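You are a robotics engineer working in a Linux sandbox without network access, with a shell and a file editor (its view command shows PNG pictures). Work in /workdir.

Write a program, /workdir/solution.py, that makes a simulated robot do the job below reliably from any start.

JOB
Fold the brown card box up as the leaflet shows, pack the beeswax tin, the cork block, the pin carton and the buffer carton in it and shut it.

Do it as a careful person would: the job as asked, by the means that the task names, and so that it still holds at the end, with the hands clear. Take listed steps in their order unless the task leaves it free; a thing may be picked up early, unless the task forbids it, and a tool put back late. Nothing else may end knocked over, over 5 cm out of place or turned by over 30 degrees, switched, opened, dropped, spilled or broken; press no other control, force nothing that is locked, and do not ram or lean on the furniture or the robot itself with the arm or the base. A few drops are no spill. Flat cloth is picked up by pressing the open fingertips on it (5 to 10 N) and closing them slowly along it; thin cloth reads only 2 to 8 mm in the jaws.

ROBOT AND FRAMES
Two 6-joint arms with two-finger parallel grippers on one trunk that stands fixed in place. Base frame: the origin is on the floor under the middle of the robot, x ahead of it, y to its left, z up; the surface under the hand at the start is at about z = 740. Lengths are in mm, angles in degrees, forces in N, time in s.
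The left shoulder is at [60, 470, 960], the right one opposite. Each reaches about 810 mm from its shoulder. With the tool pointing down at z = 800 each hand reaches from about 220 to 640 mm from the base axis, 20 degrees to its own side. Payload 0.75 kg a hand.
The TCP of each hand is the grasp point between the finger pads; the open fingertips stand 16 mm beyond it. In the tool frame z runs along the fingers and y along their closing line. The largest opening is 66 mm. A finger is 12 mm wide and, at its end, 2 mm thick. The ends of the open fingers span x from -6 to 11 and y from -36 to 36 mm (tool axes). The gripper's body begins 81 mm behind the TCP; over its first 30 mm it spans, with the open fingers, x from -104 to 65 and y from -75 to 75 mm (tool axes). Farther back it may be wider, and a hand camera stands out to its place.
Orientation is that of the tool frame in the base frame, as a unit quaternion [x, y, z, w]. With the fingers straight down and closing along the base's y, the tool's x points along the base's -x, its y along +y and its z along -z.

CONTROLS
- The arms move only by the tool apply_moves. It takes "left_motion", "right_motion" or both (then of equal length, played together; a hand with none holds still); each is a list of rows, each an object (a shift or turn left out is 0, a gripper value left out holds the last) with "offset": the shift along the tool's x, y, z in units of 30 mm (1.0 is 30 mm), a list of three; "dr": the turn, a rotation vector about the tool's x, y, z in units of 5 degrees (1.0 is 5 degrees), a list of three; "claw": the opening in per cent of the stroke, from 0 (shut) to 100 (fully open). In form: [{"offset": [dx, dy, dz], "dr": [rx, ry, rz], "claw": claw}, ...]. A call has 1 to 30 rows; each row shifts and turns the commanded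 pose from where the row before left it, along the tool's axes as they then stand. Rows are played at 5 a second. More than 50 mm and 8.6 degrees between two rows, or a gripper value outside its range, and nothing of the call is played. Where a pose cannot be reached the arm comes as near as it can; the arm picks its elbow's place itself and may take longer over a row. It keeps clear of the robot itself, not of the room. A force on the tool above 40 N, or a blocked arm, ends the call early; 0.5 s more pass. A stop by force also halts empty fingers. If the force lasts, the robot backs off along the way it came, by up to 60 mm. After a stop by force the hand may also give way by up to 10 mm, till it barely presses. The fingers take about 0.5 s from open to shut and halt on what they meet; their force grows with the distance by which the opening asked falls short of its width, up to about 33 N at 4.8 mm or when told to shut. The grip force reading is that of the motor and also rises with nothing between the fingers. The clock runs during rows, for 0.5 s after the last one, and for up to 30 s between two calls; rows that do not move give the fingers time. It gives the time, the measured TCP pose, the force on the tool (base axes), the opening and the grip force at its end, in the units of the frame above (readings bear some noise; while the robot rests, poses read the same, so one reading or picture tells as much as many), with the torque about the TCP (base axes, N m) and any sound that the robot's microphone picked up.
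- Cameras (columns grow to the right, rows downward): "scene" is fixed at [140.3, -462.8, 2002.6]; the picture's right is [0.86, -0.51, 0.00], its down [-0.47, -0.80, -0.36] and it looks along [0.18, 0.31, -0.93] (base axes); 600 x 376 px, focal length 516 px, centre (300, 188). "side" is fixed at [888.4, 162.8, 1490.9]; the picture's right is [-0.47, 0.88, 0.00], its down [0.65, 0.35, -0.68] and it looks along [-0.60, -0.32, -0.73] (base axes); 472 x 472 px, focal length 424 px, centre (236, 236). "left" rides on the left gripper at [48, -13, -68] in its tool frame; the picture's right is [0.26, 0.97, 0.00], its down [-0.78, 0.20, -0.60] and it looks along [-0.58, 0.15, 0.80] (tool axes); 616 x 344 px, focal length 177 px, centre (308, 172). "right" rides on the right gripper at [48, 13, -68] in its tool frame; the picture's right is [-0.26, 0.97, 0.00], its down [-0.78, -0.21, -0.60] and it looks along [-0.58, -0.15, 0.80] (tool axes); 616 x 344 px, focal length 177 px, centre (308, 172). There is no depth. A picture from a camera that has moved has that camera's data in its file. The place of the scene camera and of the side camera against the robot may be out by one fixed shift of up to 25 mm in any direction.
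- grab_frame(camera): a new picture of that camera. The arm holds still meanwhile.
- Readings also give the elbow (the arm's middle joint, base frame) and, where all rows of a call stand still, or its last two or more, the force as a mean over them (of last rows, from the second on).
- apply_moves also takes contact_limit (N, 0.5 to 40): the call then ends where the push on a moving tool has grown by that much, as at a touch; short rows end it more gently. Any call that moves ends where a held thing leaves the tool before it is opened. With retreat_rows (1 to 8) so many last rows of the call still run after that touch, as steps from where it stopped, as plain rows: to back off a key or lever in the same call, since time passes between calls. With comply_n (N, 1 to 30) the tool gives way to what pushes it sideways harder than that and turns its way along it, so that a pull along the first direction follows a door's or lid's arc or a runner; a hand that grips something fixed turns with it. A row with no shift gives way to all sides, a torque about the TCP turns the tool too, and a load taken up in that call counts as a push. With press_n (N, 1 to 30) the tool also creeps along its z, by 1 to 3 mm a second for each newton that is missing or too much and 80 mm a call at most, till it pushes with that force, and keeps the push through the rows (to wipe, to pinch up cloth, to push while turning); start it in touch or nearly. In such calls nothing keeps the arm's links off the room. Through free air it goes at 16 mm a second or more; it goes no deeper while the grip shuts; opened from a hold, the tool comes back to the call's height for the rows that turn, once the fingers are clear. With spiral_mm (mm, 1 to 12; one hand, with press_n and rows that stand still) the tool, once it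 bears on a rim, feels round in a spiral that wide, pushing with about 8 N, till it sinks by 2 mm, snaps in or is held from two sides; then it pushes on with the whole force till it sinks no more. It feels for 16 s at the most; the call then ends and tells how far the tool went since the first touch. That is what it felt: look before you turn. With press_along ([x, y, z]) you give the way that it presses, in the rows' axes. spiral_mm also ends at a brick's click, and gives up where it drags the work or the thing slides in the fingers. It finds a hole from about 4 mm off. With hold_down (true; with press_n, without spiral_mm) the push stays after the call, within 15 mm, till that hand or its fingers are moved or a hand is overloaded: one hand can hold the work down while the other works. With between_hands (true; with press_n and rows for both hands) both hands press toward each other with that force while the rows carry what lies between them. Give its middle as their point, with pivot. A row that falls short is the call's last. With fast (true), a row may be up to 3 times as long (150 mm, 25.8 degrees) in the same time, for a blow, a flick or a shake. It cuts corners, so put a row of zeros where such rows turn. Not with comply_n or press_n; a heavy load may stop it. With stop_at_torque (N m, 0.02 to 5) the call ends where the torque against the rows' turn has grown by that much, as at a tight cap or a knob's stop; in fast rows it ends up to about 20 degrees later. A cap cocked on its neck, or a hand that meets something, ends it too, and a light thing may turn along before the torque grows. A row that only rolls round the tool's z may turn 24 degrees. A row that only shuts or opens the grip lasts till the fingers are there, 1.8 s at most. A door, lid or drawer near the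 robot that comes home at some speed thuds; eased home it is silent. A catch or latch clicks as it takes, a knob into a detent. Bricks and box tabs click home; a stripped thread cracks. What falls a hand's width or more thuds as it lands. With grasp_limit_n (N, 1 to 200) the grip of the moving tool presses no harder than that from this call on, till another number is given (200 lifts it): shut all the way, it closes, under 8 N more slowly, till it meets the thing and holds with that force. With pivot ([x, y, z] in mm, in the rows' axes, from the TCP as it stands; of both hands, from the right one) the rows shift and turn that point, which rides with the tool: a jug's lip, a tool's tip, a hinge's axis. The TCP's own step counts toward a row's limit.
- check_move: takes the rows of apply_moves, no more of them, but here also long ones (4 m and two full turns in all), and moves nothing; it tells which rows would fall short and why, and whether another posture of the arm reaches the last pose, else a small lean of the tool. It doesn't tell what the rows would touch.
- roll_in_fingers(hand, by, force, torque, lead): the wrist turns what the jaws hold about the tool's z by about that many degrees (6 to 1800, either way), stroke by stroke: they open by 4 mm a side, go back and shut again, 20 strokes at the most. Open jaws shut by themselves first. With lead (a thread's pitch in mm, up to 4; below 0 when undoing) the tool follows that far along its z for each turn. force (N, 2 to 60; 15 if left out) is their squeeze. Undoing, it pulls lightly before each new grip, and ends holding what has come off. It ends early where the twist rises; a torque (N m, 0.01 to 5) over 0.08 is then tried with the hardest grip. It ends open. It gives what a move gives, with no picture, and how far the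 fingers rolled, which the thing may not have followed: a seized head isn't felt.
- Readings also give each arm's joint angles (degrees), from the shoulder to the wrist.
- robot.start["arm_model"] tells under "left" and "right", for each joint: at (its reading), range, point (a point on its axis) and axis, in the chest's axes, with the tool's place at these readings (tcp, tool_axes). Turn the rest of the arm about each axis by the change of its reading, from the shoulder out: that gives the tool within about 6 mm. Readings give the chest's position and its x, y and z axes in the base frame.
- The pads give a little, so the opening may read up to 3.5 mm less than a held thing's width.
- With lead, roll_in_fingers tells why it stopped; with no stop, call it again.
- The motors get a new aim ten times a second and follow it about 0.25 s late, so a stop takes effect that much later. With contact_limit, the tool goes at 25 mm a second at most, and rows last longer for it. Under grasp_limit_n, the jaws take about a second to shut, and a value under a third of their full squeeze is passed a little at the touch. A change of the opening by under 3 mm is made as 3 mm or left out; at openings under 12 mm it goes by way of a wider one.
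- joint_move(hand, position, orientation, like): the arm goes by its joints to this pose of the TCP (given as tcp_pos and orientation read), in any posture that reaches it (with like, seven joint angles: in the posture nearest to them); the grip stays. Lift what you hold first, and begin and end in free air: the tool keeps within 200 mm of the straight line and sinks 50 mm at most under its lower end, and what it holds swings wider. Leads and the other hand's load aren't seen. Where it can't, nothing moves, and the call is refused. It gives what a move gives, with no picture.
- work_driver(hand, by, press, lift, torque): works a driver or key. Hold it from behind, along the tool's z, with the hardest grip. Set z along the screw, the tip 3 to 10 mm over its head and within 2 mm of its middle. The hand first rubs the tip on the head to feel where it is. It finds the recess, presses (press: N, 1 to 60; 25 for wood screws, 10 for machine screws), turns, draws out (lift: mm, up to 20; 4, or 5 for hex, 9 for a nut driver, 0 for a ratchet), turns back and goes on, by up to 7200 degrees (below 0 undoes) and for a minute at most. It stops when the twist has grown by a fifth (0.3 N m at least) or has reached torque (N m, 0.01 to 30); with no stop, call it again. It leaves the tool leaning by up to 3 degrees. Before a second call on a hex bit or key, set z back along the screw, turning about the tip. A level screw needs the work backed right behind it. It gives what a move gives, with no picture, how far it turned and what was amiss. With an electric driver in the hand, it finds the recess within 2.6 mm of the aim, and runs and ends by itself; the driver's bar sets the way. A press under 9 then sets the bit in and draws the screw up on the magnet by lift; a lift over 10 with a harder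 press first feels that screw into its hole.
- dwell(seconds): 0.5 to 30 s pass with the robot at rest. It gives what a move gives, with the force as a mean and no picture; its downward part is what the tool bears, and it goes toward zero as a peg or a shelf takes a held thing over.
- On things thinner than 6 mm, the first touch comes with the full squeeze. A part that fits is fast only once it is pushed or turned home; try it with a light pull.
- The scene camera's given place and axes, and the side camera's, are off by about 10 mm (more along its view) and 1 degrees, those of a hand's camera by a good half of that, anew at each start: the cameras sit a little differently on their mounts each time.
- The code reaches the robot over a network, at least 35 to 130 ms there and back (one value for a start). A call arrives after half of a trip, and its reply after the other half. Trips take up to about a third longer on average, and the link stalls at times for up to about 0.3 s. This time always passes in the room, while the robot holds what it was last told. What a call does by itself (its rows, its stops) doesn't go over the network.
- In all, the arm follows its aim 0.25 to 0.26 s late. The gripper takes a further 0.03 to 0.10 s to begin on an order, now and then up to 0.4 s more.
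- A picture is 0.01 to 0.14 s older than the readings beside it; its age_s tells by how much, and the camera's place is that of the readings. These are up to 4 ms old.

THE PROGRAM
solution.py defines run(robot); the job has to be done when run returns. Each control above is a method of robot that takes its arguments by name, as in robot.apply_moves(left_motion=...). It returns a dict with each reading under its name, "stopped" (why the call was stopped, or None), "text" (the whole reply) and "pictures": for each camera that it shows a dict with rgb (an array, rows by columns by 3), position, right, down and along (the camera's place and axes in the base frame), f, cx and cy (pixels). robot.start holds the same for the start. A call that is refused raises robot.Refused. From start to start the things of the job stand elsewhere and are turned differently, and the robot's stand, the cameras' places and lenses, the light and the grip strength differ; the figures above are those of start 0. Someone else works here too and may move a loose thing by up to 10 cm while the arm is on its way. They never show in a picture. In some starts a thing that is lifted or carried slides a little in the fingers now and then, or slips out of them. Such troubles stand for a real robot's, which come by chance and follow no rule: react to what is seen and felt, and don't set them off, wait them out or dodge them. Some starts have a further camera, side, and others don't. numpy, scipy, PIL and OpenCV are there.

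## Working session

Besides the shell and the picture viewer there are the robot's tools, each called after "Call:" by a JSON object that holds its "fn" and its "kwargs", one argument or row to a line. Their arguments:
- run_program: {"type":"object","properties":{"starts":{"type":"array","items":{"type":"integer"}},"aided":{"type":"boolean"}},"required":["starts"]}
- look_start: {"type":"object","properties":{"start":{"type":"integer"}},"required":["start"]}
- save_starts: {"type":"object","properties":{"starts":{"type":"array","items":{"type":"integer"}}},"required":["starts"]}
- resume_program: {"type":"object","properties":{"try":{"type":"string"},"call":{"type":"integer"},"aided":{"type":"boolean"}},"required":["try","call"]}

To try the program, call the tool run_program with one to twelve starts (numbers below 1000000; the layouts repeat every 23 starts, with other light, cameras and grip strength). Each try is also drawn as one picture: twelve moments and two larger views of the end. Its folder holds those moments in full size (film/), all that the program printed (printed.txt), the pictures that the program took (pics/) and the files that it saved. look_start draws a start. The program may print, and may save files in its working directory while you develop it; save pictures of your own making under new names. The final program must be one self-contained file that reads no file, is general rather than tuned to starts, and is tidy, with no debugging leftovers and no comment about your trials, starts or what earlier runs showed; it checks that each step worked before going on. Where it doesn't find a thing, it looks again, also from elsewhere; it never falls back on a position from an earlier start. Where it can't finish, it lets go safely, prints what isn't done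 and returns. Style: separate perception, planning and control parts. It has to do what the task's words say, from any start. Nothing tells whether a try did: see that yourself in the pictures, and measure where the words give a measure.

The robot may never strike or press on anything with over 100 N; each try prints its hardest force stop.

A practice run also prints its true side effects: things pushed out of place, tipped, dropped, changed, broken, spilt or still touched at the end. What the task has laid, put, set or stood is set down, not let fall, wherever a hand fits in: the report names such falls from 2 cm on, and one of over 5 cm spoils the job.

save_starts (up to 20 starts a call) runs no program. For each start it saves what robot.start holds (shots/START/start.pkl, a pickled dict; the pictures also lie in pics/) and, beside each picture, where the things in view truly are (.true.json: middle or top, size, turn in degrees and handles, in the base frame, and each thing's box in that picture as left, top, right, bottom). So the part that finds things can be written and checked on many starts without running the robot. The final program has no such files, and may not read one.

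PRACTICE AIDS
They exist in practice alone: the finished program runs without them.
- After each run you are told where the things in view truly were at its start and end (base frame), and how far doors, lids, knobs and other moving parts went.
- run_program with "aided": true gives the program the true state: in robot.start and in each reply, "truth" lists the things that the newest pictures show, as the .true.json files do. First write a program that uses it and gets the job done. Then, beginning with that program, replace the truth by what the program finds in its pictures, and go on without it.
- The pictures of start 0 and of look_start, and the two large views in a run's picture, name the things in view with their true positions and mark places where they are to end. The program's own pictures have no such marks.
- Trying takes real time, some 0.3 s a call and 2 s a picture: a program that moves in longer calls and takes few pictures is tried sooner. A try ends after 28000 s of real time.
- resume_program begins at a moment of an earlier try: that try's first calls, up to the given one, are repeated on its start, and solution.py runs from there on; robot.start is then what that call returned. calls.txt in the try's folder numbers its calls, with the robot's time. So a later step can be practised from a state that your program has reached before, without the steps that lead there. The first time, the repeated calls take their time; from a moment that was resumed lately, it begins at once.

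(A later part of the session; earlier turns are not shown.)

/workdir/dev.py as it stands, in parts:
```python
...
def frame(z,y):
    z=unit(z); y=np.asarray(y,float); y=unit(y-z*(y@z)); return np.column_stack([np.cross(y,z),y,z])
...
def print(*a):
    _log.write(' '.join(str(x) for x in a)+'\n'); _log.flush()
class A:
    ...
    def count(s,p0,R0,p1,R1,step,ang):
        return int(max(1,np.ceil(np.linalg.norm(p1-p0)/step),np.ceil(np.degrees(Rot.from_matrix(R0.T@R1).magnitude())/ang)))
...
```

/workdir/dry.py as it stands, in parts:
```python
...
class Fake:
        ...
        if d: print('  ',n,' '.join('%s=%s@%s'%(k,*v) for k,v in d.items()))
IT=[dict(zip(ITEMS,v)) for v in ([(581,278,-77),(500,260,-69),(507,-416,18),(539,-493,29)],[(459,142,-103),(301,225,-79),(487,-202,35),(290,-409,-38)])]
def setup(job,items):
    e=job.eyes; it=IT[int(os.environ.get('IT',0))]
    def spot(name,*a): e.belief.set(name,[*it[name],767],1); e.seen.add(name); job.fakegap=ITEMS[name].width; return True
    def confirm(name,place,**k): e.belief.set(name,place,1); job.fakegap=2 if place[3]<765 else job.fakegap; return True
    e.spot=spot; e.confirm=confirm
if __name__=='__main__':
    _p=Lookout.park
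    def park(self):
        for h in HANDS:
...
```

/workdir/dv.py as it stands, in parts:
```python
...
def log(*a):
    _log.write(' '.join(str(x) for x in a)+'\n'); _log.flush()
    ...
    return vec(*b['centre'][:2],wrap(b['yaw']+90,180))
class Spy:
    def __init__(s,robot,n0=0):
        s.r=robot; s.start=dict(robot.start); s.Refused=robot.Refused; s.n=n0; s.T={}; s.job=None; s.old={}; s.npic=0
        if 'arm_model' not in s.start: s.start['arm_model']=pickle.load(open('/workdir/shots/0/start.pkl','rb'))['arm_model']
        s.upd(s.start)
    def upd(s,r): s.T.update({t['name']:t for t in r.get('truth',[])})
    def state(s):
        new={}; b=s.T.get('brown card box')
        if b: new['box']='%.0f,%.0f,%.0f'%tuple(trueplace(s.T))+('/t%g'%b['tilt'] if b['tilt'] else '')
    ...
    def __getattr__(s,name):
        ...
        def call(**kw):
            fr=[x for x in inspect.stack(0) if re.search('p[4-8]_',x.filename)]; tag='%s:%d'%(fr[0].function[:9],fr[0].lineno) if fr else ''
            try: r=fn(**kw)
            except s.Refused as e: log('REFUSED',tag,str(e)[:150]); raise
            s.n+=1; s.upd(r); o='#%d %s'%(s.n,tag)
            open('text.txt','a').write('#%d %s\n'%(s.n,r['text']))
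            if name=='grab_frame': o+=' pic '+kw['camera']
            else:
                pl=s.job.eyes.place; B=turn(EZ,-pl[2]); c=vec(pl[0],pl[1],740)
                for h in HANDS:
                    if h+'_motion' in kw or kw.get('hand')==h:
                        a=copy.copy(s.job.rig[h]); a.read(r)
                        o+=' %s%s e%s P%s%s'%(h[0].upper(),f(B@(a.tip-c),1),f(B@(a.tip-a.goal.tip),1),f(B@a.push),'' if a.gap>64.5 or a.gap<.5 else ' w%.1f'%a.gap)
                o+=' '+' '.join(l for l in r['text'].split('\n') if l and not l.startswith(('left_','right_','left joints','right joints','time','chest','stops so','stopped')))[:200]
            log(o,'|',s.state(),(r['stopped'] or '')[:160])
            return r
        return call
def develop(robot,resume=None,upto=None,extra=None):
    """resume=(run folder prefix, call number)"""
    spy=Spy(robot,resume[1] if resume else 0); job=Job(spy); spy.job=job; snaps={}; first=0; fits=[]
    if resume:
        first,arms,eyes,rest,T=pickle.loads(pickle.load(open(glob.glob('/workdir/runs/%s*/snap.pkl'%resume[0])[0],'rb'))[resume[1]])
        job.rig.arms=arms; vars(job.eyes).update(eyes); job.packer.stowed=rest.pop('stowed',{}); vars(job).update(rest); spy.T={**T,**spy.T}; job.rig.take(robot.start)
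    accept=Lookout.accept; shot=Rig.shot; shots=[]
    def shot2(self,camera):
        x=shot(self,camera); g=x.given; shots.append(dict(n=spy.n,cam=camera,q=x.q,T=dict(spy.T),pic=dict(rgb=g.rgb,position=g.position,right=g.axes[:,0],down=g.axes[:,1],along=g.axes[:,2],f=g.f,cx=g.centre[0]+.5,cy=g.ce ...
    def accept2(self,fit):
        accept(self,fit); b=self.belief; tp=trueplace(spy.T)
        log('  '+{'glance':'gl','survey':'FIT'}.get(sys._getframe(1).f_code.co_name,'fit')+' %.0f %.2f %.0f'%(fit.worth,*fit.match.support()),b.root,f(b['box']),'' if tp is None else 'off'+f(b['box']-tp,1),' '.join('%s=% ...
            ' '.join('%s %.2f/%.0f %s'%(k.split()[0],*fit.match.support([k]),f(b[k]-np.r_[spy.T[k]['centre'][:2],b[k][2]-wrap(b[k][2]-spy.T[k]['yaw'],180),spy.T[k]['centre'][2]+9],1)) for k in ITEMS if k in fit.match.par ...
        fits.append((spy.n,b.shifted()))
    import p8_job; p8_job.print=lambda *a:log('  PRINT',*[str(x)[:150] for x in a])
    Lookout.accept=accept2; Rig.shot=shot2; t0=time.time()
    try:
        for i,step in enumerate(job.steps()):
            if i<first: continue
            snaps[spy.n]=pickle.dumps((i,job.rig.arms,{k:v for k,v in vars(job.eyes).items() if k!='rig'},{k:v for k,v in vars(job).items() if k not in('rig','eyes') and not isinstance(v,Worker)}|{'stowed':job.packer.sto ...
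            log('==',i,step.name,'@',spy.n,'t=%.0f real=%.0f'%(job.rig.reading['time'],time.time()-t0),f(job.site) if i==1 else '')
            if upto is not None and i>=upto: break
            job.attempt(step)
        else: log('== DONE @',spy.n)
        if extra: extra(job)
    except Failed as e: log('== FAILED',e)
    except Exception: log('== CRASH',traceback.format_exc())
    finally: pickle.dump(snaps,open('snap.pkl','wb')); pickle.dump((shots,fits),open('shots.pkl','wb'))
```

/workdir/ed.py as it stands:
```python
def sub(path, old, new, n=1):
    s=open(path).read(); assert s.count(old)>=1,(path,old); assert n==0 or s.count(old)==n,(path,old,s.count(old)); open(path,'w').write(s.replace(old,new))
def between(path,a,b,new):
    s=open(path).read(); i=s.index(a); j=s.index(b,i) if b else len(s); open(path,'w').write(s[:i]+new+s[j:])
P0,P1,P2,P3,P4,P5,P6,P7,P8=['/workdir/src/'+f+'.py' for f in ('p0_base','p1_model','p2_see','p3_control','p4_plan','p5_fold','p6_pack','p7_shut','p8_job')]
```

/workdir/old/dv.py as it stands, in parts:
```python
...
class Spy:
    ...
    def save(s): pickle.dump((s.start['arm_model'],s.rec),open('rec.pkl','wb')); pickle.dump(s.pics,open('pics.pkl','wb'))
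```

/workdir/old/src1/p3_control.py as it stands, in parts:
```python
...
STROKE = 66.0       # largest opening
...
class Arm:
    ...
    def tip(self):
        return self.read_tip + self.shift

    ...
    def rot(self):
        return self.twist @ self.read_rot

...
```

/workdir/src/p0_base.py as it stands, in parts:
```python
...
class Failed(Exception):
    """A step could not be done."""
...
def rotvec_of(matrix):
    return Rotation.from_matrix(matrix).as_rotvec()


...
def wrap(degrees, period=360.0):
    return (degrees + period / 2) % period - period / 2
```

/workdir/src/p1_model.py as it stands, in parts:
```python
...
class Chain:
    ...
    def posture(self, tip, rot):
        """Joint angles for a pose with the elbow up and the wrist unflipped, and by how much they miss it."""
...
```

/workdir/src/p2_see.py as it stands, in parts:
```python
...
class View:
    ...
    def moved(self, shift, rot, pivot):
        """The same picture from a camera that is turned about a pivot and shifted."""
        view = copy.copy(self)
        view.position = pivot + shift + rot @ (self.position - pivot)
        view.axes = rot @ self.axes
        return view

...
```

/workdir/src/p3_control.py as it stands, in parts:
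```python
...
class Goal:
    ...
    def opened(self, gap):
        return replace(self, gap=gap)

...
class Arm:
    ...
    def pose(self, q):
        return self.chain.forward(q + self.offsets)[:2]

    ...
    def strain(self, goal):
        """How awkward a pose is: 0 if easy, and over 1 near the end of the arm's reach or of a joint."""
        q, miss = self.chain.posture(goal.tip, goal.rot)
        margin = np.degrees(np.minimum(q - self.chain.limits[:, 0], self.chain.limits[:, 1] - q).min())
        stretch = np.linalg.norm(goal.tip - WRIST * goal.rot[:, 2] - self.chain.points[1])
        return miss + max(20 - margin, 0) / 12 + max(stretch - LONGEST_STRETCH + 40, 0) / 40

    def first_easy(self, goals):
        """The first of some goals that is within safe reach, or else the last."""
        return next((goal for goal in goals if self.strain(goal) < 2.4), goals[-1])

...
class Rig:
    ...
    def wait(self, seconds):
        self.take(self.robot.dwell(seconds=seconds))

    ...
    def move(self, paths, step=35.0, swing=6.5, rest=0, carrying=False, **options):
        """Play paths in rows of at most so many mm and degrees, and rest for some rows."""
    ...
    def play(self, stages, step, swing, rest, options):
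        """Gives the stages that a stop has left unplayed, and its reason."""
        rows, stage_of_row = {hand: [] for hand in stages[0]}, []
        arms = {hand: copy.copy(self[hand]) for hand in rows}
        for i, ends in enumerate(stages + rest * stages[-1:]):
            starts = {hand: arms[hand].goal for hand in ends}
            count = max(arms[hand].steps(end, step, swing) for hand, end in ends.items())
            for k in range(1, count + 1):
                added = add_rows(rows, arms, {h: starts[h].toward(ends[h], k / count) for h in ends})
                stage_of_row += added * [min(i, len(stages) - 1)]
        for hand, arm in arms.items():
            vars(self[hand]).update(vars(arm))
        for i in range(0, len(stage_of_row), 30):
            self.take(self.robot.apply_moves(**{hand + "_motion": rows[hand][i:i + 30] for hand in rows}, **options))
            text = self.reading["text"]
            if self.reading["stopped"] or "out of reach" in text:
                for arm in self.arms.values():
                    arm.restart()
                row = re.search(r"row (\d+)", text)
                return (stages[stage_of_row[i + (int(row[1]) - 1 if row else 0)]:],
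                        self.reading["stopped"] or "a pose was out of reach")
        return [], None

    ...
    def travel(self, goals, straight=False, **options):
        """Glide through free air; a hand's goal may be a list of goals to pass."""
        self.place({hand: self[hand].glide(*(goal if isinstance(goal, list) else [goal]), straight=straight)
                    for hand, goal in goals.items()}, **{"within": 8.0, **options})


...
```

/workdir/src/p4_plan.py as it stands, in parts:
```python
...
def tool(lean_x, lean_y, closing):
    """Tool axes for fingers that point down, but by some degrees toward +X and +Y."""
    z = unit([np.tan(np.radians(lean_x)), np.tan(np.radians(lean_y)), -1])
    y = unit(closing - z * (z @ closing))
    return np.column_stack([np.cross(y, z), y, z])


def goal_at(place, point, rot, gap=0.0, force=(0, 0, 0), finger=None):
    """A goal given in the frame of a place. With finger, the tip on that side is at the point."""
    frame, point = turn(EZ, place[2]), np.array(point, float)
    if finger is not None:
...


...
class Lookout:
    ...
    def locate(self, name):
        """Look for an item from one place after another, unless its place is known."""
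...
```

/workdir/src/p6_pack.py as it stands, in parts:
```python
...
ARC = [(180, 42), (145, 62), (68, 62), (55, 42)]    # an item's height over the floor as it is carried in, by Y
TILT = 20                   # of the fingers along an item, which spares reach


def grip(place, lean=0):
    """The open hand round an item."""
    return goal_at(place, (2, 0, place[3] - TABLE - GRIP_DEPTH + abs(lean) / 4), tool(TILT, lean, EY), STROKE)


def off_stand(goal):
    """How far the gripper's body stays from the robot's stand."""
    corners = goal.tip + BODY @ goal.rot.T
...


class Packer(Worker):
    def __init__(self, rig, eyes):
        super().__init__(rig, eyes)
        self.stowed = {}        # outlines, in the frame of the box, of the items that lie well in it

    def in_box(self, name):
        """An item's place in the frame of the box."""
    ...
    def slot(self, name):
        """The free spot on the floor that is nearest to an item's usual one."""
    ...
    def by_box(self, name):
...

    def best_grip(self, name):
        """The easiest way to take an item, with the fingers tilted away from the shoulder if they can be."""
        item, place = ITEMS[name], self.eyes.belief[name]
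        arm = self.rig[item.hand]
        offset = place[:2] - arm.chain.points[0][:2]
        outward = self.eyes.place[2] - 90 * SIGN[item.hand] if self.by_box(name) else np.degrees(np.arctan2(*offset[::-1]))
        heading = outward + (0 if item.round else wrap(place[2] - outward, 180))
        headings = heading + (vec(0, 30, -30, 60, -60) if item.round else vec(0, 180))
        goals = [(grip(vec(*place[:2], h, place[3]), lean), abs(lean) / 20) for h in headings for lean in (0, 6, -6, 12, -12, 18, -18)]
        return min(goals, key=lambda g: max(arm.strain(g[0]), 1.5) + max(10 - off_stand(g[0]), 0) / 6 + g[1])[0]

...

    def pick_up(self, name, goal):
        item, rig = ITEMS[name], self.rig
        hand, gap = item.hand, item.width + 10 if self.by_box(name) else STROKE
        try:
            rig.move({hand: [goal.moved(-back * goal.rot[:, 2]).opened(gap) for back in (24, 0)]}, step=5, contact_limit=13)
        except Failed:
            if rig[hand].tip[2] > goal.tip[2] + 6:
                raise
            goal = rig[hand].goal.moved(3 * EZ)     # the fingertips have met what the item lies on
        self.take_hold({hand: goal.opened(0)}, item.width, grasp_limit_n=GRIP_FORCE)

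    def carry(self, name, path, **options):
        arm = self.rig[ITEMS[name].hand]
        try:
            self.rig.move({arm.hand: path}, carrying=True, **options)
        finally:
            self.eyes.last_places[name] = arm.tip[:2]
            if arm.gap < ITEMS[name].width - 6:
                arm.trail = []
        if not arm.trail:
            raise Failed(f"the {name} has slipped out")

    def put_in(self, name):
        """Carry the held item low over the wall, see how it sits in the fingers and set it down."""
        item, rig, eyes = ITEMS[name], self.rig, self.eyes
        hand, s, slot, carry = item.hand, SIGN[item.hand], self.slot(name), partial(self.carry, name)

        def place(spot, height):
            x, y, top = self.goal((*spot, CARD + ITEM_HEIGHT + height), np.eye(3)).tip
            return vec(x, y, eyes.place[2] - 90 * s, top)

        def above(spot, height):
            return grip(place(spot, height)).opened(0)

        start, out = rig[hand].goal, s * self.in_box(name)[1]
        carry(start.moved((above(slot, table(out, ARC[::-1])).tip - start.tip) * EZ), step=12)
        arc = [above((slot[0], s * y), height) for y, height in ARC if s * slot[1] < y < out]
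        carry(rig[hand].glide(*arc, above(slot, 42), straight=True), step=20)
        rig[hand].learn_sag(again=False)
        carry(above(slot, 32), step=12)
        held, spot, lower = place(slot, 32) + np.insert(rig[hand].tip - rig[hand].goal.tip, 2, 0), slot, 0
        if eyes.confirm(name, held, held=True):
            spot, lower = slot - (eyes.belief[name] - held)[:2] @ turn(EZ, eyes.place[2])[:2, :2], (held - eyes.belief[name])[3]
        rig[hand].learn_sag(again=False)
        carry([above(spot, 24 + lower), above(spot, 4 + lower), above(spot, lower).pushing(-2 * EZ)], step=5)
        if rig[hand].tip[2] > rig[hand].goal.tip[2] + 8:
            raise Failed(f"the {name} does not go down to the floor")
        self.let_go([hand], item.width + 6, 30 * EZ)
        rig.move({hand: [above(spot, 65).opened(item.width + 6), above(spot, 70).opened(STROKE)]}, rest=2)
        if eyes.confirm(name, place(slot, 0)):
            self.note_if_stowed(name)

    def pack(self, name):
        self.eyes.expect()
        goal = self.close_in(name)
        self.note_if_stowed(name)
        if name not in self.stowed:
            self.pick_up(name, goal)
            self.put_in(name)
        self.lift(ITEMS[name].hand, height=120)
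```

```bash
cd /workdir && python3 - <<'E'
from ed import *
sub(P3,'''    def first_easy(self, goals):''','''    def wrist_bend(self, goal):
        """How far the wrist stays from straight, where it would have to spin, as the hand rises from a pose."""
        roll, bend = self.chain.posture(goal.tip, goal.rot)[0][3:5]
        return np.degrees(np.hypot(max(bend * np.cos(roll), 0), bend * np.sin(roll)))

    def first_easy(self, goals):''')
sub(P6,'''TILT = 20                   # of the fingers along an item, which spares reach


def grip(place, lean=0):
    """The open hand round an item."""
    return goal_at(place, (2, 0, place[3] - TABLE - GRIP_DEPTH + abs(lean) / 4), tool(TILT, lean, EY), STROKE)
''','''TILTS = 20, 10, 0           # of the fingers along an item: more spares reach, less keeps the wrist bent
LEANS = 0, 6, -6, 12, -12, 18, -18      # across it


def grip(place, tilt, lean=0):
    """The open hand round an item."""
    return goal_at(place, (tilt / 10, 0, place[3] - TABLE - GRIP_DEPTH + abs(lean) / 4), tool(tilt, lean, EY), STROKE)
''')
between(P6,'''    def best_grip(self, name):''','''    def pick_up(''','''    def over_floor(self, name, spot, height):
        """The place of an item that is some height over a spot on the box's floor."""
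        x, y, top = self.goal((*spot, CARD + ITEM_HEIGHT + height), np.eye(3)).tip
        return vec(x, y, self.eyes.place[2] - 90 * SIGN[ITEMS[name].hand], top)

    def best_grip(self, name):
        """The easiest grip on an item, both to take it and to set it down, and the tilt of that grip."""
        item, place, laid = ITEMS[name], self.eyes.belief[name], self.over_floor(name, SLOTS[name], 0)
        arm = self.rig[item.hand]
        offset = place[:2] - arm.chain.points[0][:2]
        outward = laid[2] if self.by_box(name) else np.degrees(np.arctan2(*offset[::-1]))
        heading = outward + (0 if item.round else wrap(place[2] - outward, 180))

        def cost(goal):
            return max(arm.strain(goal), 1.5) + max(18 - arm.wrist_bend(goal), 0) / 6 + max(10 - off_stand(goal), 0) / 6

        laying = {tilt: cost(grip(laid, tilt)) - tilt / 100 for tilt in TILTS}
        grips = []
        for swing, tilt, lean in itertools.product((0, 30, -30, 60, -60) if item.round else (0, 180), TILTS, LEANS):
            goal = grip(vec(*place[:2], heading + swing, place[3]), tilt, lean)
            grips.append((cost(goal) + laying[tilt] + abs(lean) / 20 + abs(swing) / 600, goal, tilt))
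        return min(grips, key=lambda entry: entry[0])[1:]

    def close_in(self, name):
        """Bring the hand over an item till it shows where the hand is aimed. Gives the grip and its tilt."""
        eyes = self.eyes
        for _ in range(6):
            eyes.locate(name)
            aim = self.best_grip(name)[0]
            near = aim.moved(-(58 if self.by_box(name) else 32) * aim.rot[:, 2])
            self.rig.travel({ITEMS[name].hand: [near.moved(50 * EZ), near]}, straight=True, within=3)
            if eyes.spot(name, aim.tip[:2], (90, 90)):
                goal, tilt = self.best_grip(name)
                if np.linalg.norm(goal.tip - aim.tip) < 8 and np.linalg.norm(rotvec_of(goal.rot @ aim.rot.T)) < 0.25:
                    eyes.seen.discard(name)
                    return goal, tilt
        raise Failed(f"the {name} does not stay where it is seen")

''')
sub(P6,"def put_in(self, name):","def put_in(self, name, tilt):")
between(P6,'''        hand, s, slot, carry = item.hand''','''        start, out = rig''','''        hand, s, slot = item.hand, SIGN[item.hand], self.slot(name)
        carry, place = partial(self.carry, name), partial(self.over_floor, name)

        def above(spot, height):
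            return grip(place(spot, height), tilt).opened(0)

''')
sub(P6,"goal = self.close_in(name)","goal, tilt = self.close_in(name)")
sub(P6,"self.put_in(name)","self.put_in(name, tilt)")
sub('dry.py',"[(459,142,-103),(301,225,-79),(487,-202,35),(290,-409,-38)])]","[(459,142,-103),(301,225,-79),(487,-202,35),(290,-409,-38)],[(300,420,0),(310,380,-20),(313,-396,-172),(295,-315,-161)])]")
sub('dry.py',"    e.spot=spot; e.confirm=confirm","""    e.spot=spot; e.confirm=confirm
    pi=job.packer.put_in
    def put_in(n,t): print('     ',n,'tilt',t); pi(n,t)
    job.packer.put_in=put_in""")
E
for it in 0 1 2; do FROM=16 IT=$it python3 dry.py 585 "[(340,-108,-3),(340,18,3)]" 4 | grep -v "20 shut" | tr '\n' ';' | sed 's/   */ /g; s/;(/\n(/g'; echo; done
```

```text
(340, -108, -3); beeswax tin tilt 20; cork block tilt 20; pin carton tilt 20; buffer carton tilt 20; 16 pack the beeswax tin plat=6@130<45 body:left wing=3@130<45 body:right wing=2@130<45 body:flap=0@65<131 body:lid=11@130<45; 17 pack the cork block ell=587@33; 18 pack the pin carton q5r=19@55<106; 19 pack the buffer carton q5r=24@65<141
(340, 18, 3); beeswax tin tilt 20; cork block tilt 20; pin carton tilt 20; buffer carton tilt 20; 16 pack the beeswax tin plat=6@55<52 body:left wing=2@130<45 body:right wing=2@130<45 body:flap=0@65<131 body:lid=11@130<45; 18 pack the pin carton q5r=19@55<106;
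(340, -108, -3); beeswax tin tilt 20; cork block tilt 20; pin carton tilt 20; buffer carton tilt 20; 16 pack the beeswax tin plat=6@130<45 body:left wing=3@130<45 body:right wing=2@130<45 body:flap=0@65<131 body:lid=11@130<45 q5l=26@55<106; 17 pack the cork block ell=587@33 q5l=17@55<106; 18 pack the pin carton box:lid=-1@89 q5r=25@55<106 body:right wing=-1@111<129 body:flap=-1@55<106 body:lid=2@55<106; 19 pack the buffer carton q5r=21@55<106 plat=6@55<106
(340, 18, 3); beeswax tin tilt 20; cork block tilt 10; pin carton tilt 20; buffer carton tilt 20; 16 pack the beeswax tin plat=6@55<52 body:left wing=2@130<45 body:right wing=2@130<45 body:flap=0@65<131 body:lid=11@130<45 box:left wing=3@89 box:lid=9@89 q5l=26@55<106; 17 pack the cork block q5l=24@55<106 hands=10@33; 18 pack the pin carton q5r=25@55<106; 19 pack the buffer carton q5r=21@55<106 plat=6@55<106;
(340, -108, -3); beeswax tin tilt 20; cork block tilt 20; pin carton tilt 0; buffer carton tilt 0; 16 pack the beeswax tin plat=6@130<45 body:left wing=3@130<45 body:right wing=2@130<45 body:flap=0@65<131 body:lid=11@130<45 q5l=24@55<106; 17 pack the cork block ell=587@33 liml5=1@111<129; 18 pack the pin carton q5r=27@55<106 hands=11@106
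(340, 18, 3); beeswax tin tilt 20; cork block tilt 0; pin carton tilt 10; buffer carton tilt 0; 16 pack the beeswax tin plat=6@55<52 body:left wing=2@130<45 body:right wing=2@130<45 body:flap=0@65<131 body:lid=11@130<45 q5l=24@55<106; 17 pack the cork block q5l=27@55<106 hands=7@33; 18 pack the pin carton limr5=1@111<129 hands=11@33;
```

```bash
cd /workdir && python3 - <<'E'
from ed import *
sub(P6,'''that lie well in it
''','''that lie well in it
        self.tried = []         # the item, swing and tilt of each grip so far
''')
sub(P6,'''"""The easiest grip on an item, both to take it and to set it down, and the tilt of that grip."""''','''"""The easiest grip to take an item and set it down, other than those that failed. Gives its swing and tilt too."""''')
sub(P6,'''            grips.append((cost(goal) + laying[tilt] + abs(lean) / 20 + abs(swing) / 600, goal, tilt))
''','''            drawback = abs(lean) / 20 + abs(swing) / 600 + self.tried.count((name, swing, tilt)) / 3
            grips.append((cost(goal) + laying[tilt] + drawback, goal, swing, tilt))
''')
sub(P6,'''                goal, tilt = self.best_grip(name)
''','''                goal, swing, tilt = self.best_grip(name)
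''')
sub(P6,'''                    eyes.seen.discard(name)
''','''                    eyes.seen.discard(name)
                    self.tried.append((name, swing, tilt))
''')
sub(P6,"height=120)","height=100)")
E
for it in 2; do FROM=16 IT=$it python3 dry.py 585 "[(340,-108,-3),(340,18,3)]" 4 | grep -v "20 shut" | tr '\n' ';' | sed 's/   */ /g; s/;(/\n(/g'; echo; done; cat ex1.py | head -30; sed -n '/^== 20/,$p' runs/090_start44/log.txt | cut -c1-190
```

```text
(340, -108, -3); beeswax tin tilt 20; cork block tilt 20; pin carton tilt 0; buffer carton tilt 0; 16 pack the beeswax tin plat=6@130<45 body:left wing=3@130<45 body:right wing=2@130<45 body:flap=0@65<131 body:lid=11@130<45 q5l=24@55<109; 17 pack the cork block liml5=1@114<132; 18 pack the pin carton q5r=27@55<109 hands=12@33
(340, 18, 3); beeswax tin tilt 20; cork block tilt 0; pin carton tilt 10; buffer carton tilt 0; 16 pack the beeswax tin plat=6@55<52 body:left wing=2@130<45 body:right wing=2@130<45 body:flap=0@65<131 body:lid=11@130<45 q5l=24@55<109; 17 pack the cork block q5l=27@55<109 hands=7@33; 18 pack the pin carton limr5=1@114<132;
from dv import *
def extra(job):
    rig,eyes,w=job.rig,job.eyes,job.folder
    def trial(tag,lean,splay,closing,dx,newtons=5,x=150,gap=0):
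        log('---',tag)
        def spot(h,d=0): return goal_at(eyes.place,(x+d,SIGN[h]*60,CARD),tool(lean,-splay*SIGN[h],closing(h)),gap)
        rig.travel(both(lambda h:spot(h).moved(75*EZ)))
        rig.place(both(lambda h:spot(h).moved(14*EZ)),within=4)
        rig.move(both(lambda h:spot(h).pushing(-newtons*EZ)),step=4)
        for k in (1,2):
            rig.move(both(lambda h:spot(h,dx*k/2).pushing(3*np.sign(dx)*EX-newtons*EZ)),step=10)
        w.lift(*HANDS); eyes.expect({'box':eyes.place+[dx,0,0]},{},drift=(7,7,3)); eyes.survey()
    Y=lambda h:EY
    trial('plain',0,18,Y,30)
    trial('back',0,18,Y,-20)
    trial('lean20',20,18,Y,30)
    trial('lean-15',-15,18,Y,20)
    trial('closeX',0,18,lambda h:SIGN[h]*EX,20)
    trial('light',0,18,Y,20,newtons=1)
== 20 shut the lid @ 480 t=1228 real=906 
#481 approach:37 L(-20.1,105.7,105.2) e(-1.1,-0.8,-1.8) P(0,1,-1) w25.8 R(214.6,-47.9,159.6) e(1.3,-1.9,-1.8) P(4,3,0)  |  
#482 hand_shot:113 pic left |  
#483 hand_shot:113 pic right |  
  gl 83 0.70 188 base (345,-40,0) off(0.0,-0.5,0.0) LBE=88(+1) RBE=88(+0) BW=43(+2) FLAP=63(+1) LW=99(-0) RW=96(+1) 
#484 pinch:50 L(-6.8,106.2,68.9) e(1.8,-0.2,-0.1) P(1,-1,-1) w25.8  |  
#485 pinch:51 L(3.4,105.1,28.2) e(-1.0,-1.3,1.2) P(1,-3,-1) w25.8  |  
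#486 take_hold:55 L(4.6,103.5,28.0) e(0.3,-3.0,1.0) P(1,-2,-1) w2.0  | box=345,-45,0 beeswax=347,22,752/y-140 cork=331,-35,752/y-92 pin=381,-52,752/y-90 buffer=338,-112,752/y-90 
#487 swing_lid:43 R(221.1,-44.8,98.2) e(-2.2,1.2,1.8) P(-1,-1,-3)  | BW=38 FLAP=70 beeswax=347,21,752/y-140 
#488 swing_lid:44 R(37.2,-47.6,149.4) e(2.8,-0.1,5.0) P(0,0,-8)  | box=344,-46,0 LBE=90 LID=22 FLAP=65 beeswax=347,21,752/y-141 cork=330,-36,752/y-93 pin=379,-53,752/y-90 buffer=336,-113,752
#489 let_go:65 L(-24.8,105.5,62.4) e(-1.2,-0.9,-0.6) P(-2,3,3) w24.1  | box=344,-45,0 LID=24 cork=330,-35,752/y-92 pin=379,-52,752/y-90 buffer=336,-112,752/y-91 
#490 swing_lid:46 L(-45.7,224.0,80.4) e(-0.1,-2.4,3.4) P(-2,3,2) w24.1  | RBE=90 BW=91 
#491 swing_lid:47 R(-13.6,-46.6,97.0) e(-0.4,1.0,-3.7) P(0,-1,-2)  | box=350,-45,0 LID=63 FLAP=62 beeswax=351,22,752/y-140 cork=336,-35,752/y-92 pin=385,-51,752/y-90 buffer=342,-112,752/y-90
#492 take_over:52 L(8.7,144.4,121.8) e(-2.2,2.4,-1.5) P(4,-2,-1)  | box=350,-45,1 beeswax=351,21,752/y-140 cork=335,-36,752/y-92 pin=385,-52,752/y-90 buffer=342,-113,752/y-90 
#493 hand_shot:113 pic left |  
#494 hand_shot:113 pic right |  
  gl 60 0.74 130 base (350,-46,1) off(-0.3,-1.4,-0.4) LBE=88(-2) RBE=88(-2) BW=91(+0) LID=62(-1) FLAP=63(+2) LW=98(-1) RW=96(+1) 
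#495 take_over:55 L(7.4,8.7,104.2) e(-3.6,-3.3,-1.1) P(4,-4,0)  | box=350,-46,1 
#496 take_over:55 L(11.4,10.8,90.2) e(0.5,-1.2,-1.1) P(-1,1,-2)  |  
#497 take_over:55 L(10.1,12.2,82.5) e(-0.8,0.2,0.3) P(-1,1,-2)  |  
#498 take_over:55 L(9.8,12.5,75.2) e(-1.1,0.5,-1.1) P(0,0,-2)  |  
#499 take_over:56 L(9.8,12.7,72.5) e(-1.2,0.7,-0.8) P(2,-1,-4)  |  
#500 take_over:58 R(-67.5,-42.1,132.3) e(0.8,-0.6,-0.6) P(0,-2,2)  |  
#501 take_over:59 R(-91.7,-4.1,98.5) e(1.6,1.5,-0.3) P(0,2,-1)  |  
#502 tuck_flap:69 R(-86.0,-4.5,55.4) e(1.3,1.2,1.7) P(1,1,-0)  |  
#503 tuck_flap:72 L(13.5,14.9,74.9) e(2.6,2.9,1.7) P(-4,0,-8) R(-45.8,-6.4,51.4) e(1.5,-0.7,-2.3) P(7,3,2)  | box=351,-44,1 LID=61 FLAP=111 beeswax=351,23,752/y-139 cork=336,-34,752/y-91 pin
#504 tuck_flap:72 L(6.7,16.0,54.2) e(1.4,4.0,-5.0) P(-2,1,-5) R(-55.6,-8.3,54.6) e(5.8,-2.6,0.9) P(-1,-3,2)  | box=353,-43,4 LID=82 FLAP=96 beeswax=351,23,752/y-137 cork=338,-35,752/y-89 pin
#505 tuck_flap:74 L(7.8,16.0,54.3) e(2.5,4.0,-4.9) P(-2,0,0) R(-87.0,-9.0,58.5) e(0.3,-3.3,-2.2) P(-1,-2,2)  | BW=88 LID=84 FLAP=93 
#506 hand_shot:113 pic left |  
#507 hand_shot:113 pic right |  
  gl 60 0.69 146 base (353,-44,4) off(0.4,-0.8,-0.2) LBE=87(-2) RBE=88(-2) BW=88(+1) LID=84(-1) FLAP=85(-7) LW=98(-1) RW=96(+1) 
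#508 press_hom:84 L(5.8,12.4,51.4) e(2.3,0.4,4.2) P(-3,4,-1)  | box=354,-43,4 LID=88 FLAP=90 
#509 press_hom:84 L(5.7,12.6,51.1) e(2.2,0.6,3.9) P(-1,2,-2)  | cork=338,-34,752/y-89 
#510 press_hom:84 L(5.5,13.0,50.5) e(2.0,1.0,3.3) P(1,2,-4)  |  
#511 press_hom:84 L(4.4,15.1,43.8) e(0.9,3.1,-3.4) P(0,1,-6)  | box=354,-42,4 LS=90 LID=95 FLAP=85 beeswax=351,24,752/y-137 cork=338,-33,752/y-89 pin=390,-47,752/y-86 buffer=349,-110,752/y-8
#512 press_hom:87  | beeswax=351,25,752/y-137 
#513 shut:100 R(-94.3,-134.9,78.6) e(-1.0,0.7,-2.1) P(-1,-3,2)  |  
#514 shut:101 L(6.4,137.9,123.3) e(2.9,0.9,1.1) P(-3,2,2)  |  
#515 hover:106 L(29.2,140.2,178.1) e(-0.0,1.8,3.1) P(-1,0,2) R(9.5,-141.2,173.1) e(-1.2,-0.2,-1.9) P(3,1,1)  |  
#516 hand_shot:113 pic left |  
#517 hand_shot:113 pic right |  
  FIT 64 0.74 136 base (359,-43,4) off(4.7,-0.5,-0.2) LBE=89(-1) RBE=89(-0) BW=95(+7) LID=89(-6) FLAP=87(+3) LW=98(-1) RW=96(+1) 
== DONE @ 517
```

View /workdir/runs/089_start42/film.png

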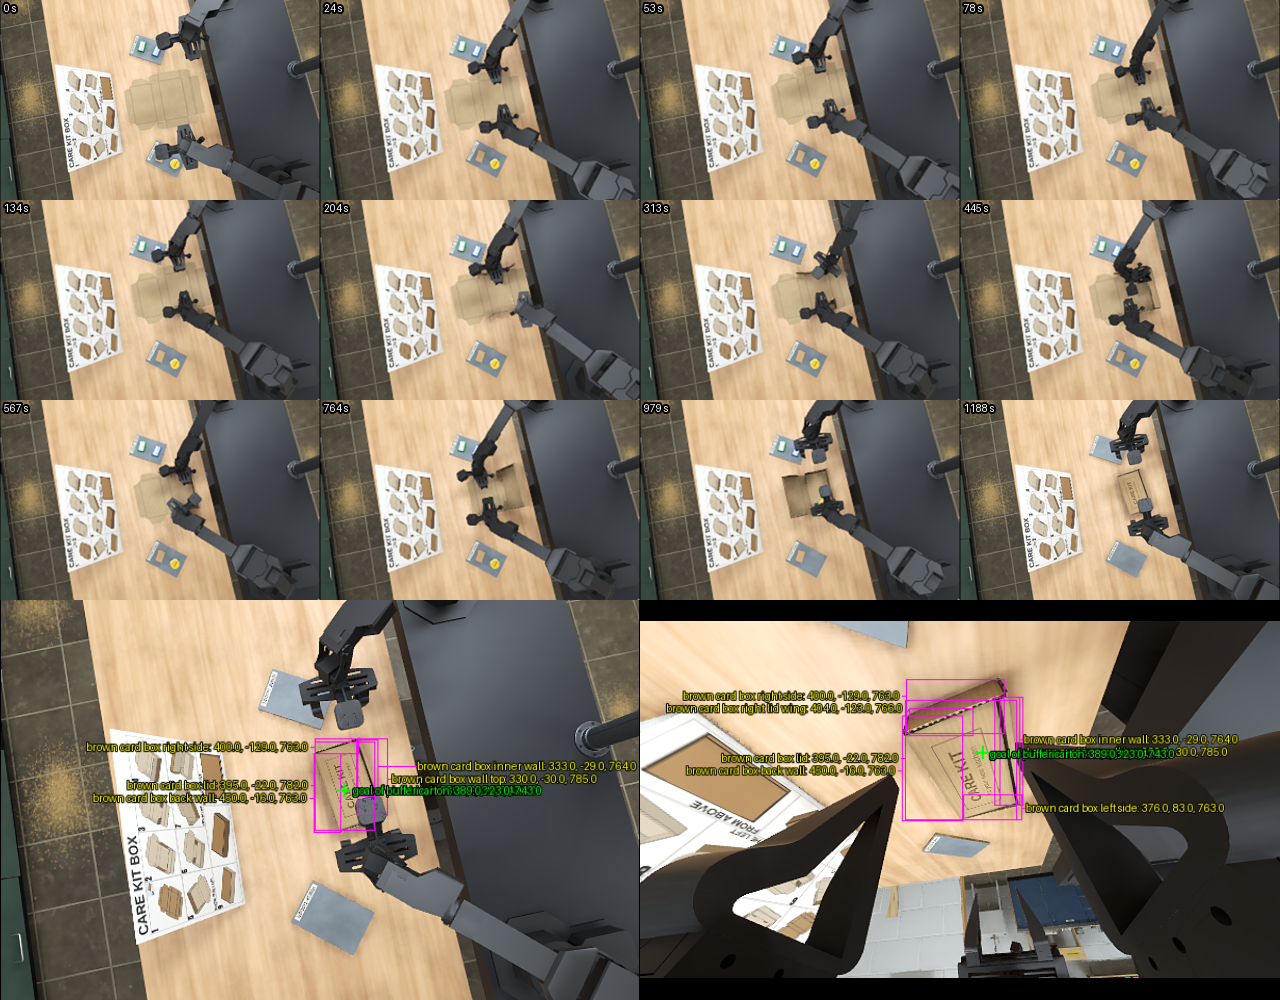

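```bash
cd /workdir && tail -48 runs/089_start42/calls.txt | tr '\n' ';' | sed 's/apply_moves/am/g; s/grab_frame/gf/g'; ls runs/089_start42/pics | grep png | tail -10 | tr '\n' ' '; python3 - <<'E'
from PIL import Image
import glob
fs=sorted(glob.glob('/workdir/runs/089_start42/pics/*left.png'))[-5:-1]
print(fs)
ims=[Image.open(f) for f in fs]
w,h=ims[0].size
o=Image.new('RGB',(2*w,2*h))
for i,im in enumerate(ims): o.paste(im,((i%2)*w,(i//2)*h))
o.save('v/a.png')
E
```

```text
387 1078.8 s gf;388 1080.2 s am;389 1081.4 s am;390 1081.5 s gf;391 1081.7 s gf;392 1087.8 s am;393 1087.9 s gf;394 1088.0 s gf;395 1089.2 s am;396 1090.4 s am;397 1092.9 s am;398 1093.9 s am;399 1099.5 s am;400 1101.3 s am;401 1102.7 s am;402 1105.7 s am;403 1110.8 s am;404 1110.8 s gf;405 1111.0 s gf;406 1112.5 s am;407 1113.3 s am;408 1114.1 s am;409 1114.9 s am;410 1115.7 s am;411 1118.9 s am;412 1121.0 s am;413 1122.0 s am;414 1122.8 s am;415 1123.6 s am;416 1127.7 s am;417 1130.5 s am;418 1132.1 s am;419 1132.2 s gf;420 1132.3 s gf;421 1134.8 s am;422 1135.8 s am;423 1139.8 s am;424 1143.1 s am;425 1144.8 s am;426 1144.9 s gf;427 1145.0 s gf;428 1147.3 s am;429 1177.9 s dwell;430 1179.5 s am;431 1181.3 s am;432 1187.4 s am;433 1187.5 s gf;434 1187.6 s gf;435_left.png 436_right.png 446_left.png 447_right.png 461_left.png 462_right.png 468_left.png 469_right.png 476_left.png 477_right.png ['/workdir/runs/089_start42/pics/435_left.png', '/workdir/runs/089_start42/pics/446_left.png', '/workdir/runs/089_start42/pics/461_left.png', '/workdir/runs/089_start42/pics/468_left.png']
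```

View /workdir/v/a.png

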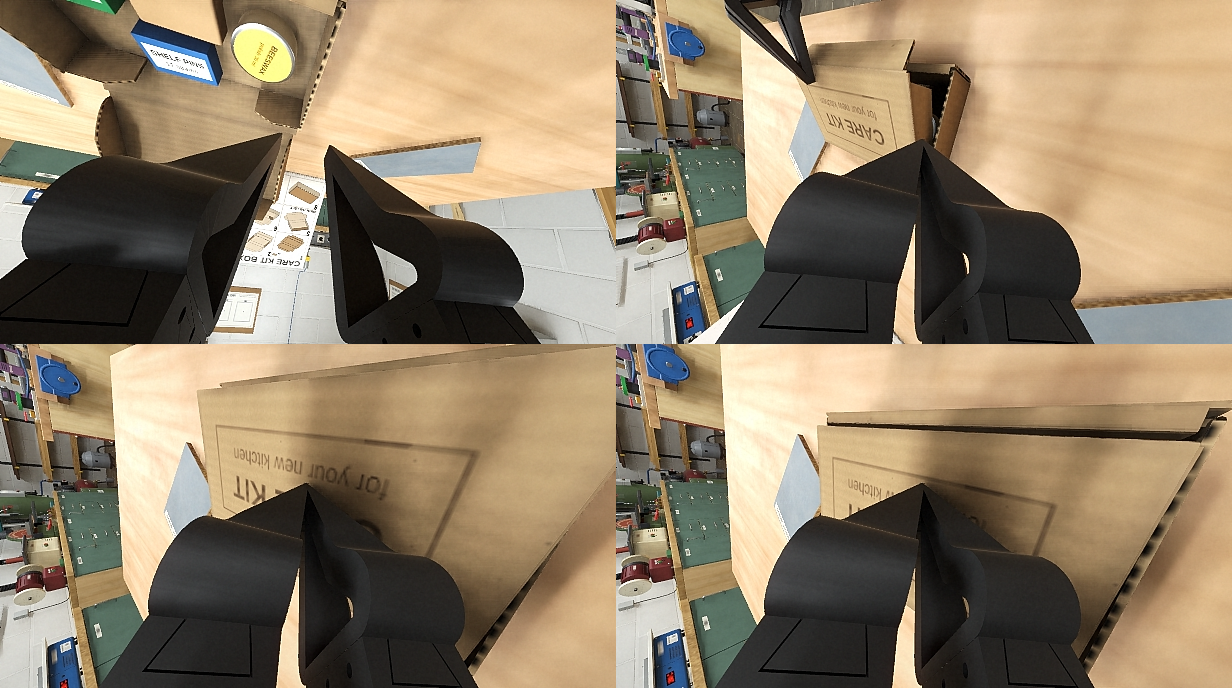

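```bash
cd /workdir && grep -h "left the" runs/*/log.txt | sed 's/.*| //' | cut -c1-200 | tail -4; grep -h -B1 -A22 "left the tool" runs/07[0-9]*/text.txt 2>/dev/null | grep -i "stopp\|width" | head -6; python3 - <<'E'
from ed import *
sub(P6,'''            self.rig.move({arm.hand: path}, carrying=True, **options)
        finally:''','''            self.rig.move({arm.hand: path}, carrying=True, **options)
        except Failed:
            self.rig.wait(1.5)      # empty fingers shut meanwhile
            raise
        finally:''')
sub('dv.py','''            try: r=fn(**kw)
''','''            drop=None
            if name=='apply_moves' and fr and fr[0].function=='carry':
                item=fr[0].frame.f_locals['name']; opt=fr[0].frame.f_locals['options']
                if DROPS.get(item) and opt.get('step')==DROPS[item][0][0]: drop=DROPS[item].pop(0)[1]
            try:
                if drop is None: r=fn(**kw)
                else:
                    k=[k for k in kw if k.endswith('motion')][0]; rows=kw[k][:max(1,int(len(kw[k])*drop))]
                    r=fn(**{k:rows}); r=fn(**{k:[{'claw':100}]*3}); r=dict(fn(**{k:[{'claw':0}]})); s.n+=2
                    r['stopped']='the held thing left the tool'; r['text']+='\\nstopped in row %d'%len(rows); log('  PRINT DROP',item,drop)
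''')
sub('dv.py','class Spy:','DROPS={}\nclass Spy:')
sub('dv.py',"def develop(robot,resume=None,upto=None,extra=None):","def develop(robot,resume=None,upto=None,extra=None,drops={}):")
sub('dv.py',"    spy=Spy(robot,","    DROPS.update(drops); spy=Spy(robot,")
E
./R "resume=('090_start44',307),drops={'beeswax tin':[(20,.3),(20,.75)],'cork block':[(20,.3),(20,.75)],'pin carton':[(12,1),(20,.62)],'buffer carton':[(20,.45),(20,.9)]}"
```

```text
LFE=90 RFE=90 FW=88 WT=46 IW=113 stopped in row 2 (right hand): the held thing left the tool; the commanded pose is now the measured one
IW=46 stopped in row 2 (right hand): the held thing left the tool; the commanded pose is now the measured one
IW=46 stopped in row 2 (right hand): the held thing left the tool; the commanded pose is now the measured one
IW=45 stopped in row 2 (right hand): the held thing left the tool; the commanded pose is now the measured one
stopped in row 10 (right hand): the held thing left the tool; the commanded pose is now the measured one
left_grip_width: 0.0
right_grip_width: 0.0
stopped in row 2 (right hand): the held thing left the tool; the commanded pose is now the measured one
left_grip_width: 0.0
right_grip_width: 26.4
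```

Call:
{"fn": "resume_program", "kwargs": {
  "try": "090_start44",
  "call": 307,
  "aided": true
}}

```text
start 44: the program ran to its end; ended at 1172 s after 159 calls; force stops 0; side effects: care wax was dropped, not set down; beeswax tin was let fall 6 cm into its place; picture: runs/092_start44/film.png
truly, at the start (base frame, mm): brown card box middle [281.0, -66.0, 741.0], turned -70.0 degrees; beeswax tin middle [384.0, 229.0, 758.0], turned -87.0 degrees; brown card box inside top [283.0, -65.0, 743.0], turned -70.0 degrees; cork block middle [301.0, 225.0, 758.0], turned -79.0 degrees; pin carton middle [313.0, -396.0, 758.0], turned -172.0 degrees; buffer carton middle [295.0, -315.0, 758.0], turned -161.0 degrees; brown card box left back ear middle [316.0, 83.0, 741.0], turned to 0.0 degrees (shut 90.0, open 0.0); brown card box left lid wing middle [396.0, 101.0, 741.0], turned to 0.0 degrees (shut 90.0, open 0.0); brown card box back wall middle [360.0, -37.0, 741.0], turned to -0.0 degrees (shut 90.0, open 0.0); brown card box lid middle [433.0, -11.0, 741.0], turned to -0.0 degrees (shut 90.0, open 0.0); brown card box left side middle [238.0, 55.0, 741.0], turned to 0.0 degrees (shut 90.0, open 0.0); brown card box lid flap middle [502.0, 14.0, 741.0], turned to 0.0 degrees (shut 90.0, open 0.0); finish goods board middle [336.0, 227.0, 744.0], turned -87.0 degrees; brown card box right side middle [325.0, -186.0, 741.0], turned to 0.0 degrees (shut 90.0, open 0.0); brown card box right back ear middle [402.0, -158.0, 741.0], turned to 0.0 degrees (shut 90.0, open 0.0); brown card box left front ear middle [158.0, 26.0, 741.0], turned to -0.0 degrees (shut 90.0, open 0.0)
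truly, at the end (base frame, mm): brown card box middle [346.0, -40.0, 741.0], turned -90.0 degrees; beeswax tin middle [350.0, 9.0, 752.0], turned 138.0 degrees; brown card box inside top [348.0, -40.0, 743.0], turned -90.0 degrees; cork block middle [301.0, 225.0, 758.0], turned -79.0 degrees; pin carton middle [313.0, -396.0, 758.0], turned -172.0 degrees; buffer carton middle [295.0, -315.0, 758.0], turned -161.0 degrees; brown card box right lid wing middle [474.0, -140.0, 821.0], turned to 95.6 degrees (shut 90.0, open 0.0); brown card box left lid wing middle [474.0, 60.0, 821.0], turned to 99.6 degrees (shut 90.0, open 0.0); brown card box left side middle [346.0, 67.0, 763.0], turned to 88.7 degrees (shut 90.0, open 0.0); brown card box right side middle [346.0, -147.0, 763.0], turned to 88.7 degrees (shut 90.0, open 0.0); brown card box left back ear middle [406.0, 43.0, 763.0], turned to 87.3 degrees (shut 90.0, open 0.0); brown card box right back ear middle [405.0, -122.0, 763.0], turned to 87.7 degrees (shut 90.0, open 0.0); brown card box right front ear middle [288.0, -120.0, 764.0], turned to 89.6 degrees (shut 90.0, open 0.0); brown card box wall top middle [288.0, -40.0, 785.0], turned to 84.2 degrees (shut 90.0, open 0.0); brown card box lid flap middle [520.0, -40.0, 862.0], turned to 61.6 degrees (shut 90.0, open 0.0); brown card box lid middle [482.0, -40.0, 808.0], turned to 0.4 degrees (shut 90.0, open 0.0)
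truly, parts that move: brown card box left back ear turns from 90 (shut) to 0 (open) degrees: 0 at the start, -30.4 to 146 on the way, 87.3 at the end; brown card box left lid wing turns from 90 (shut) to 0 (open) degrees: 0 at the start, 0 to 165.8 on the way, 99.6 at the end; brown card box back wall turns from 90 (shut) to 0 (open) degrees: -0 at the start, -0.2 to 91.8 on the way, 41.4 at the end; brown card box lid turns from 90 (shut) to 0 (open) degrees: -0 at the start, -0.7 to 3.5 on the way, 0.4 at the end; brown card box left side turns from 90 (shut) to 0 (open) degrees: 0 at the start, 0 to 147 on the way, 88.7 at the end; brown card box lid flap turns from 90 (shut) to 0 (open) degrees: 0 at the start, 0 to 104.7 on the way, 61.6 at the end; brown card box right side turns from 90 (shut) to 0 (open) degrees: 0 at the start, 0 to 150.5 on the way, 88.7 at the end; brown card box right back ear turns from 90 (shut) to 0 (open) degrees: 0 at the start, -45.1 to 146.7 on the way, 87.7 at the end
```

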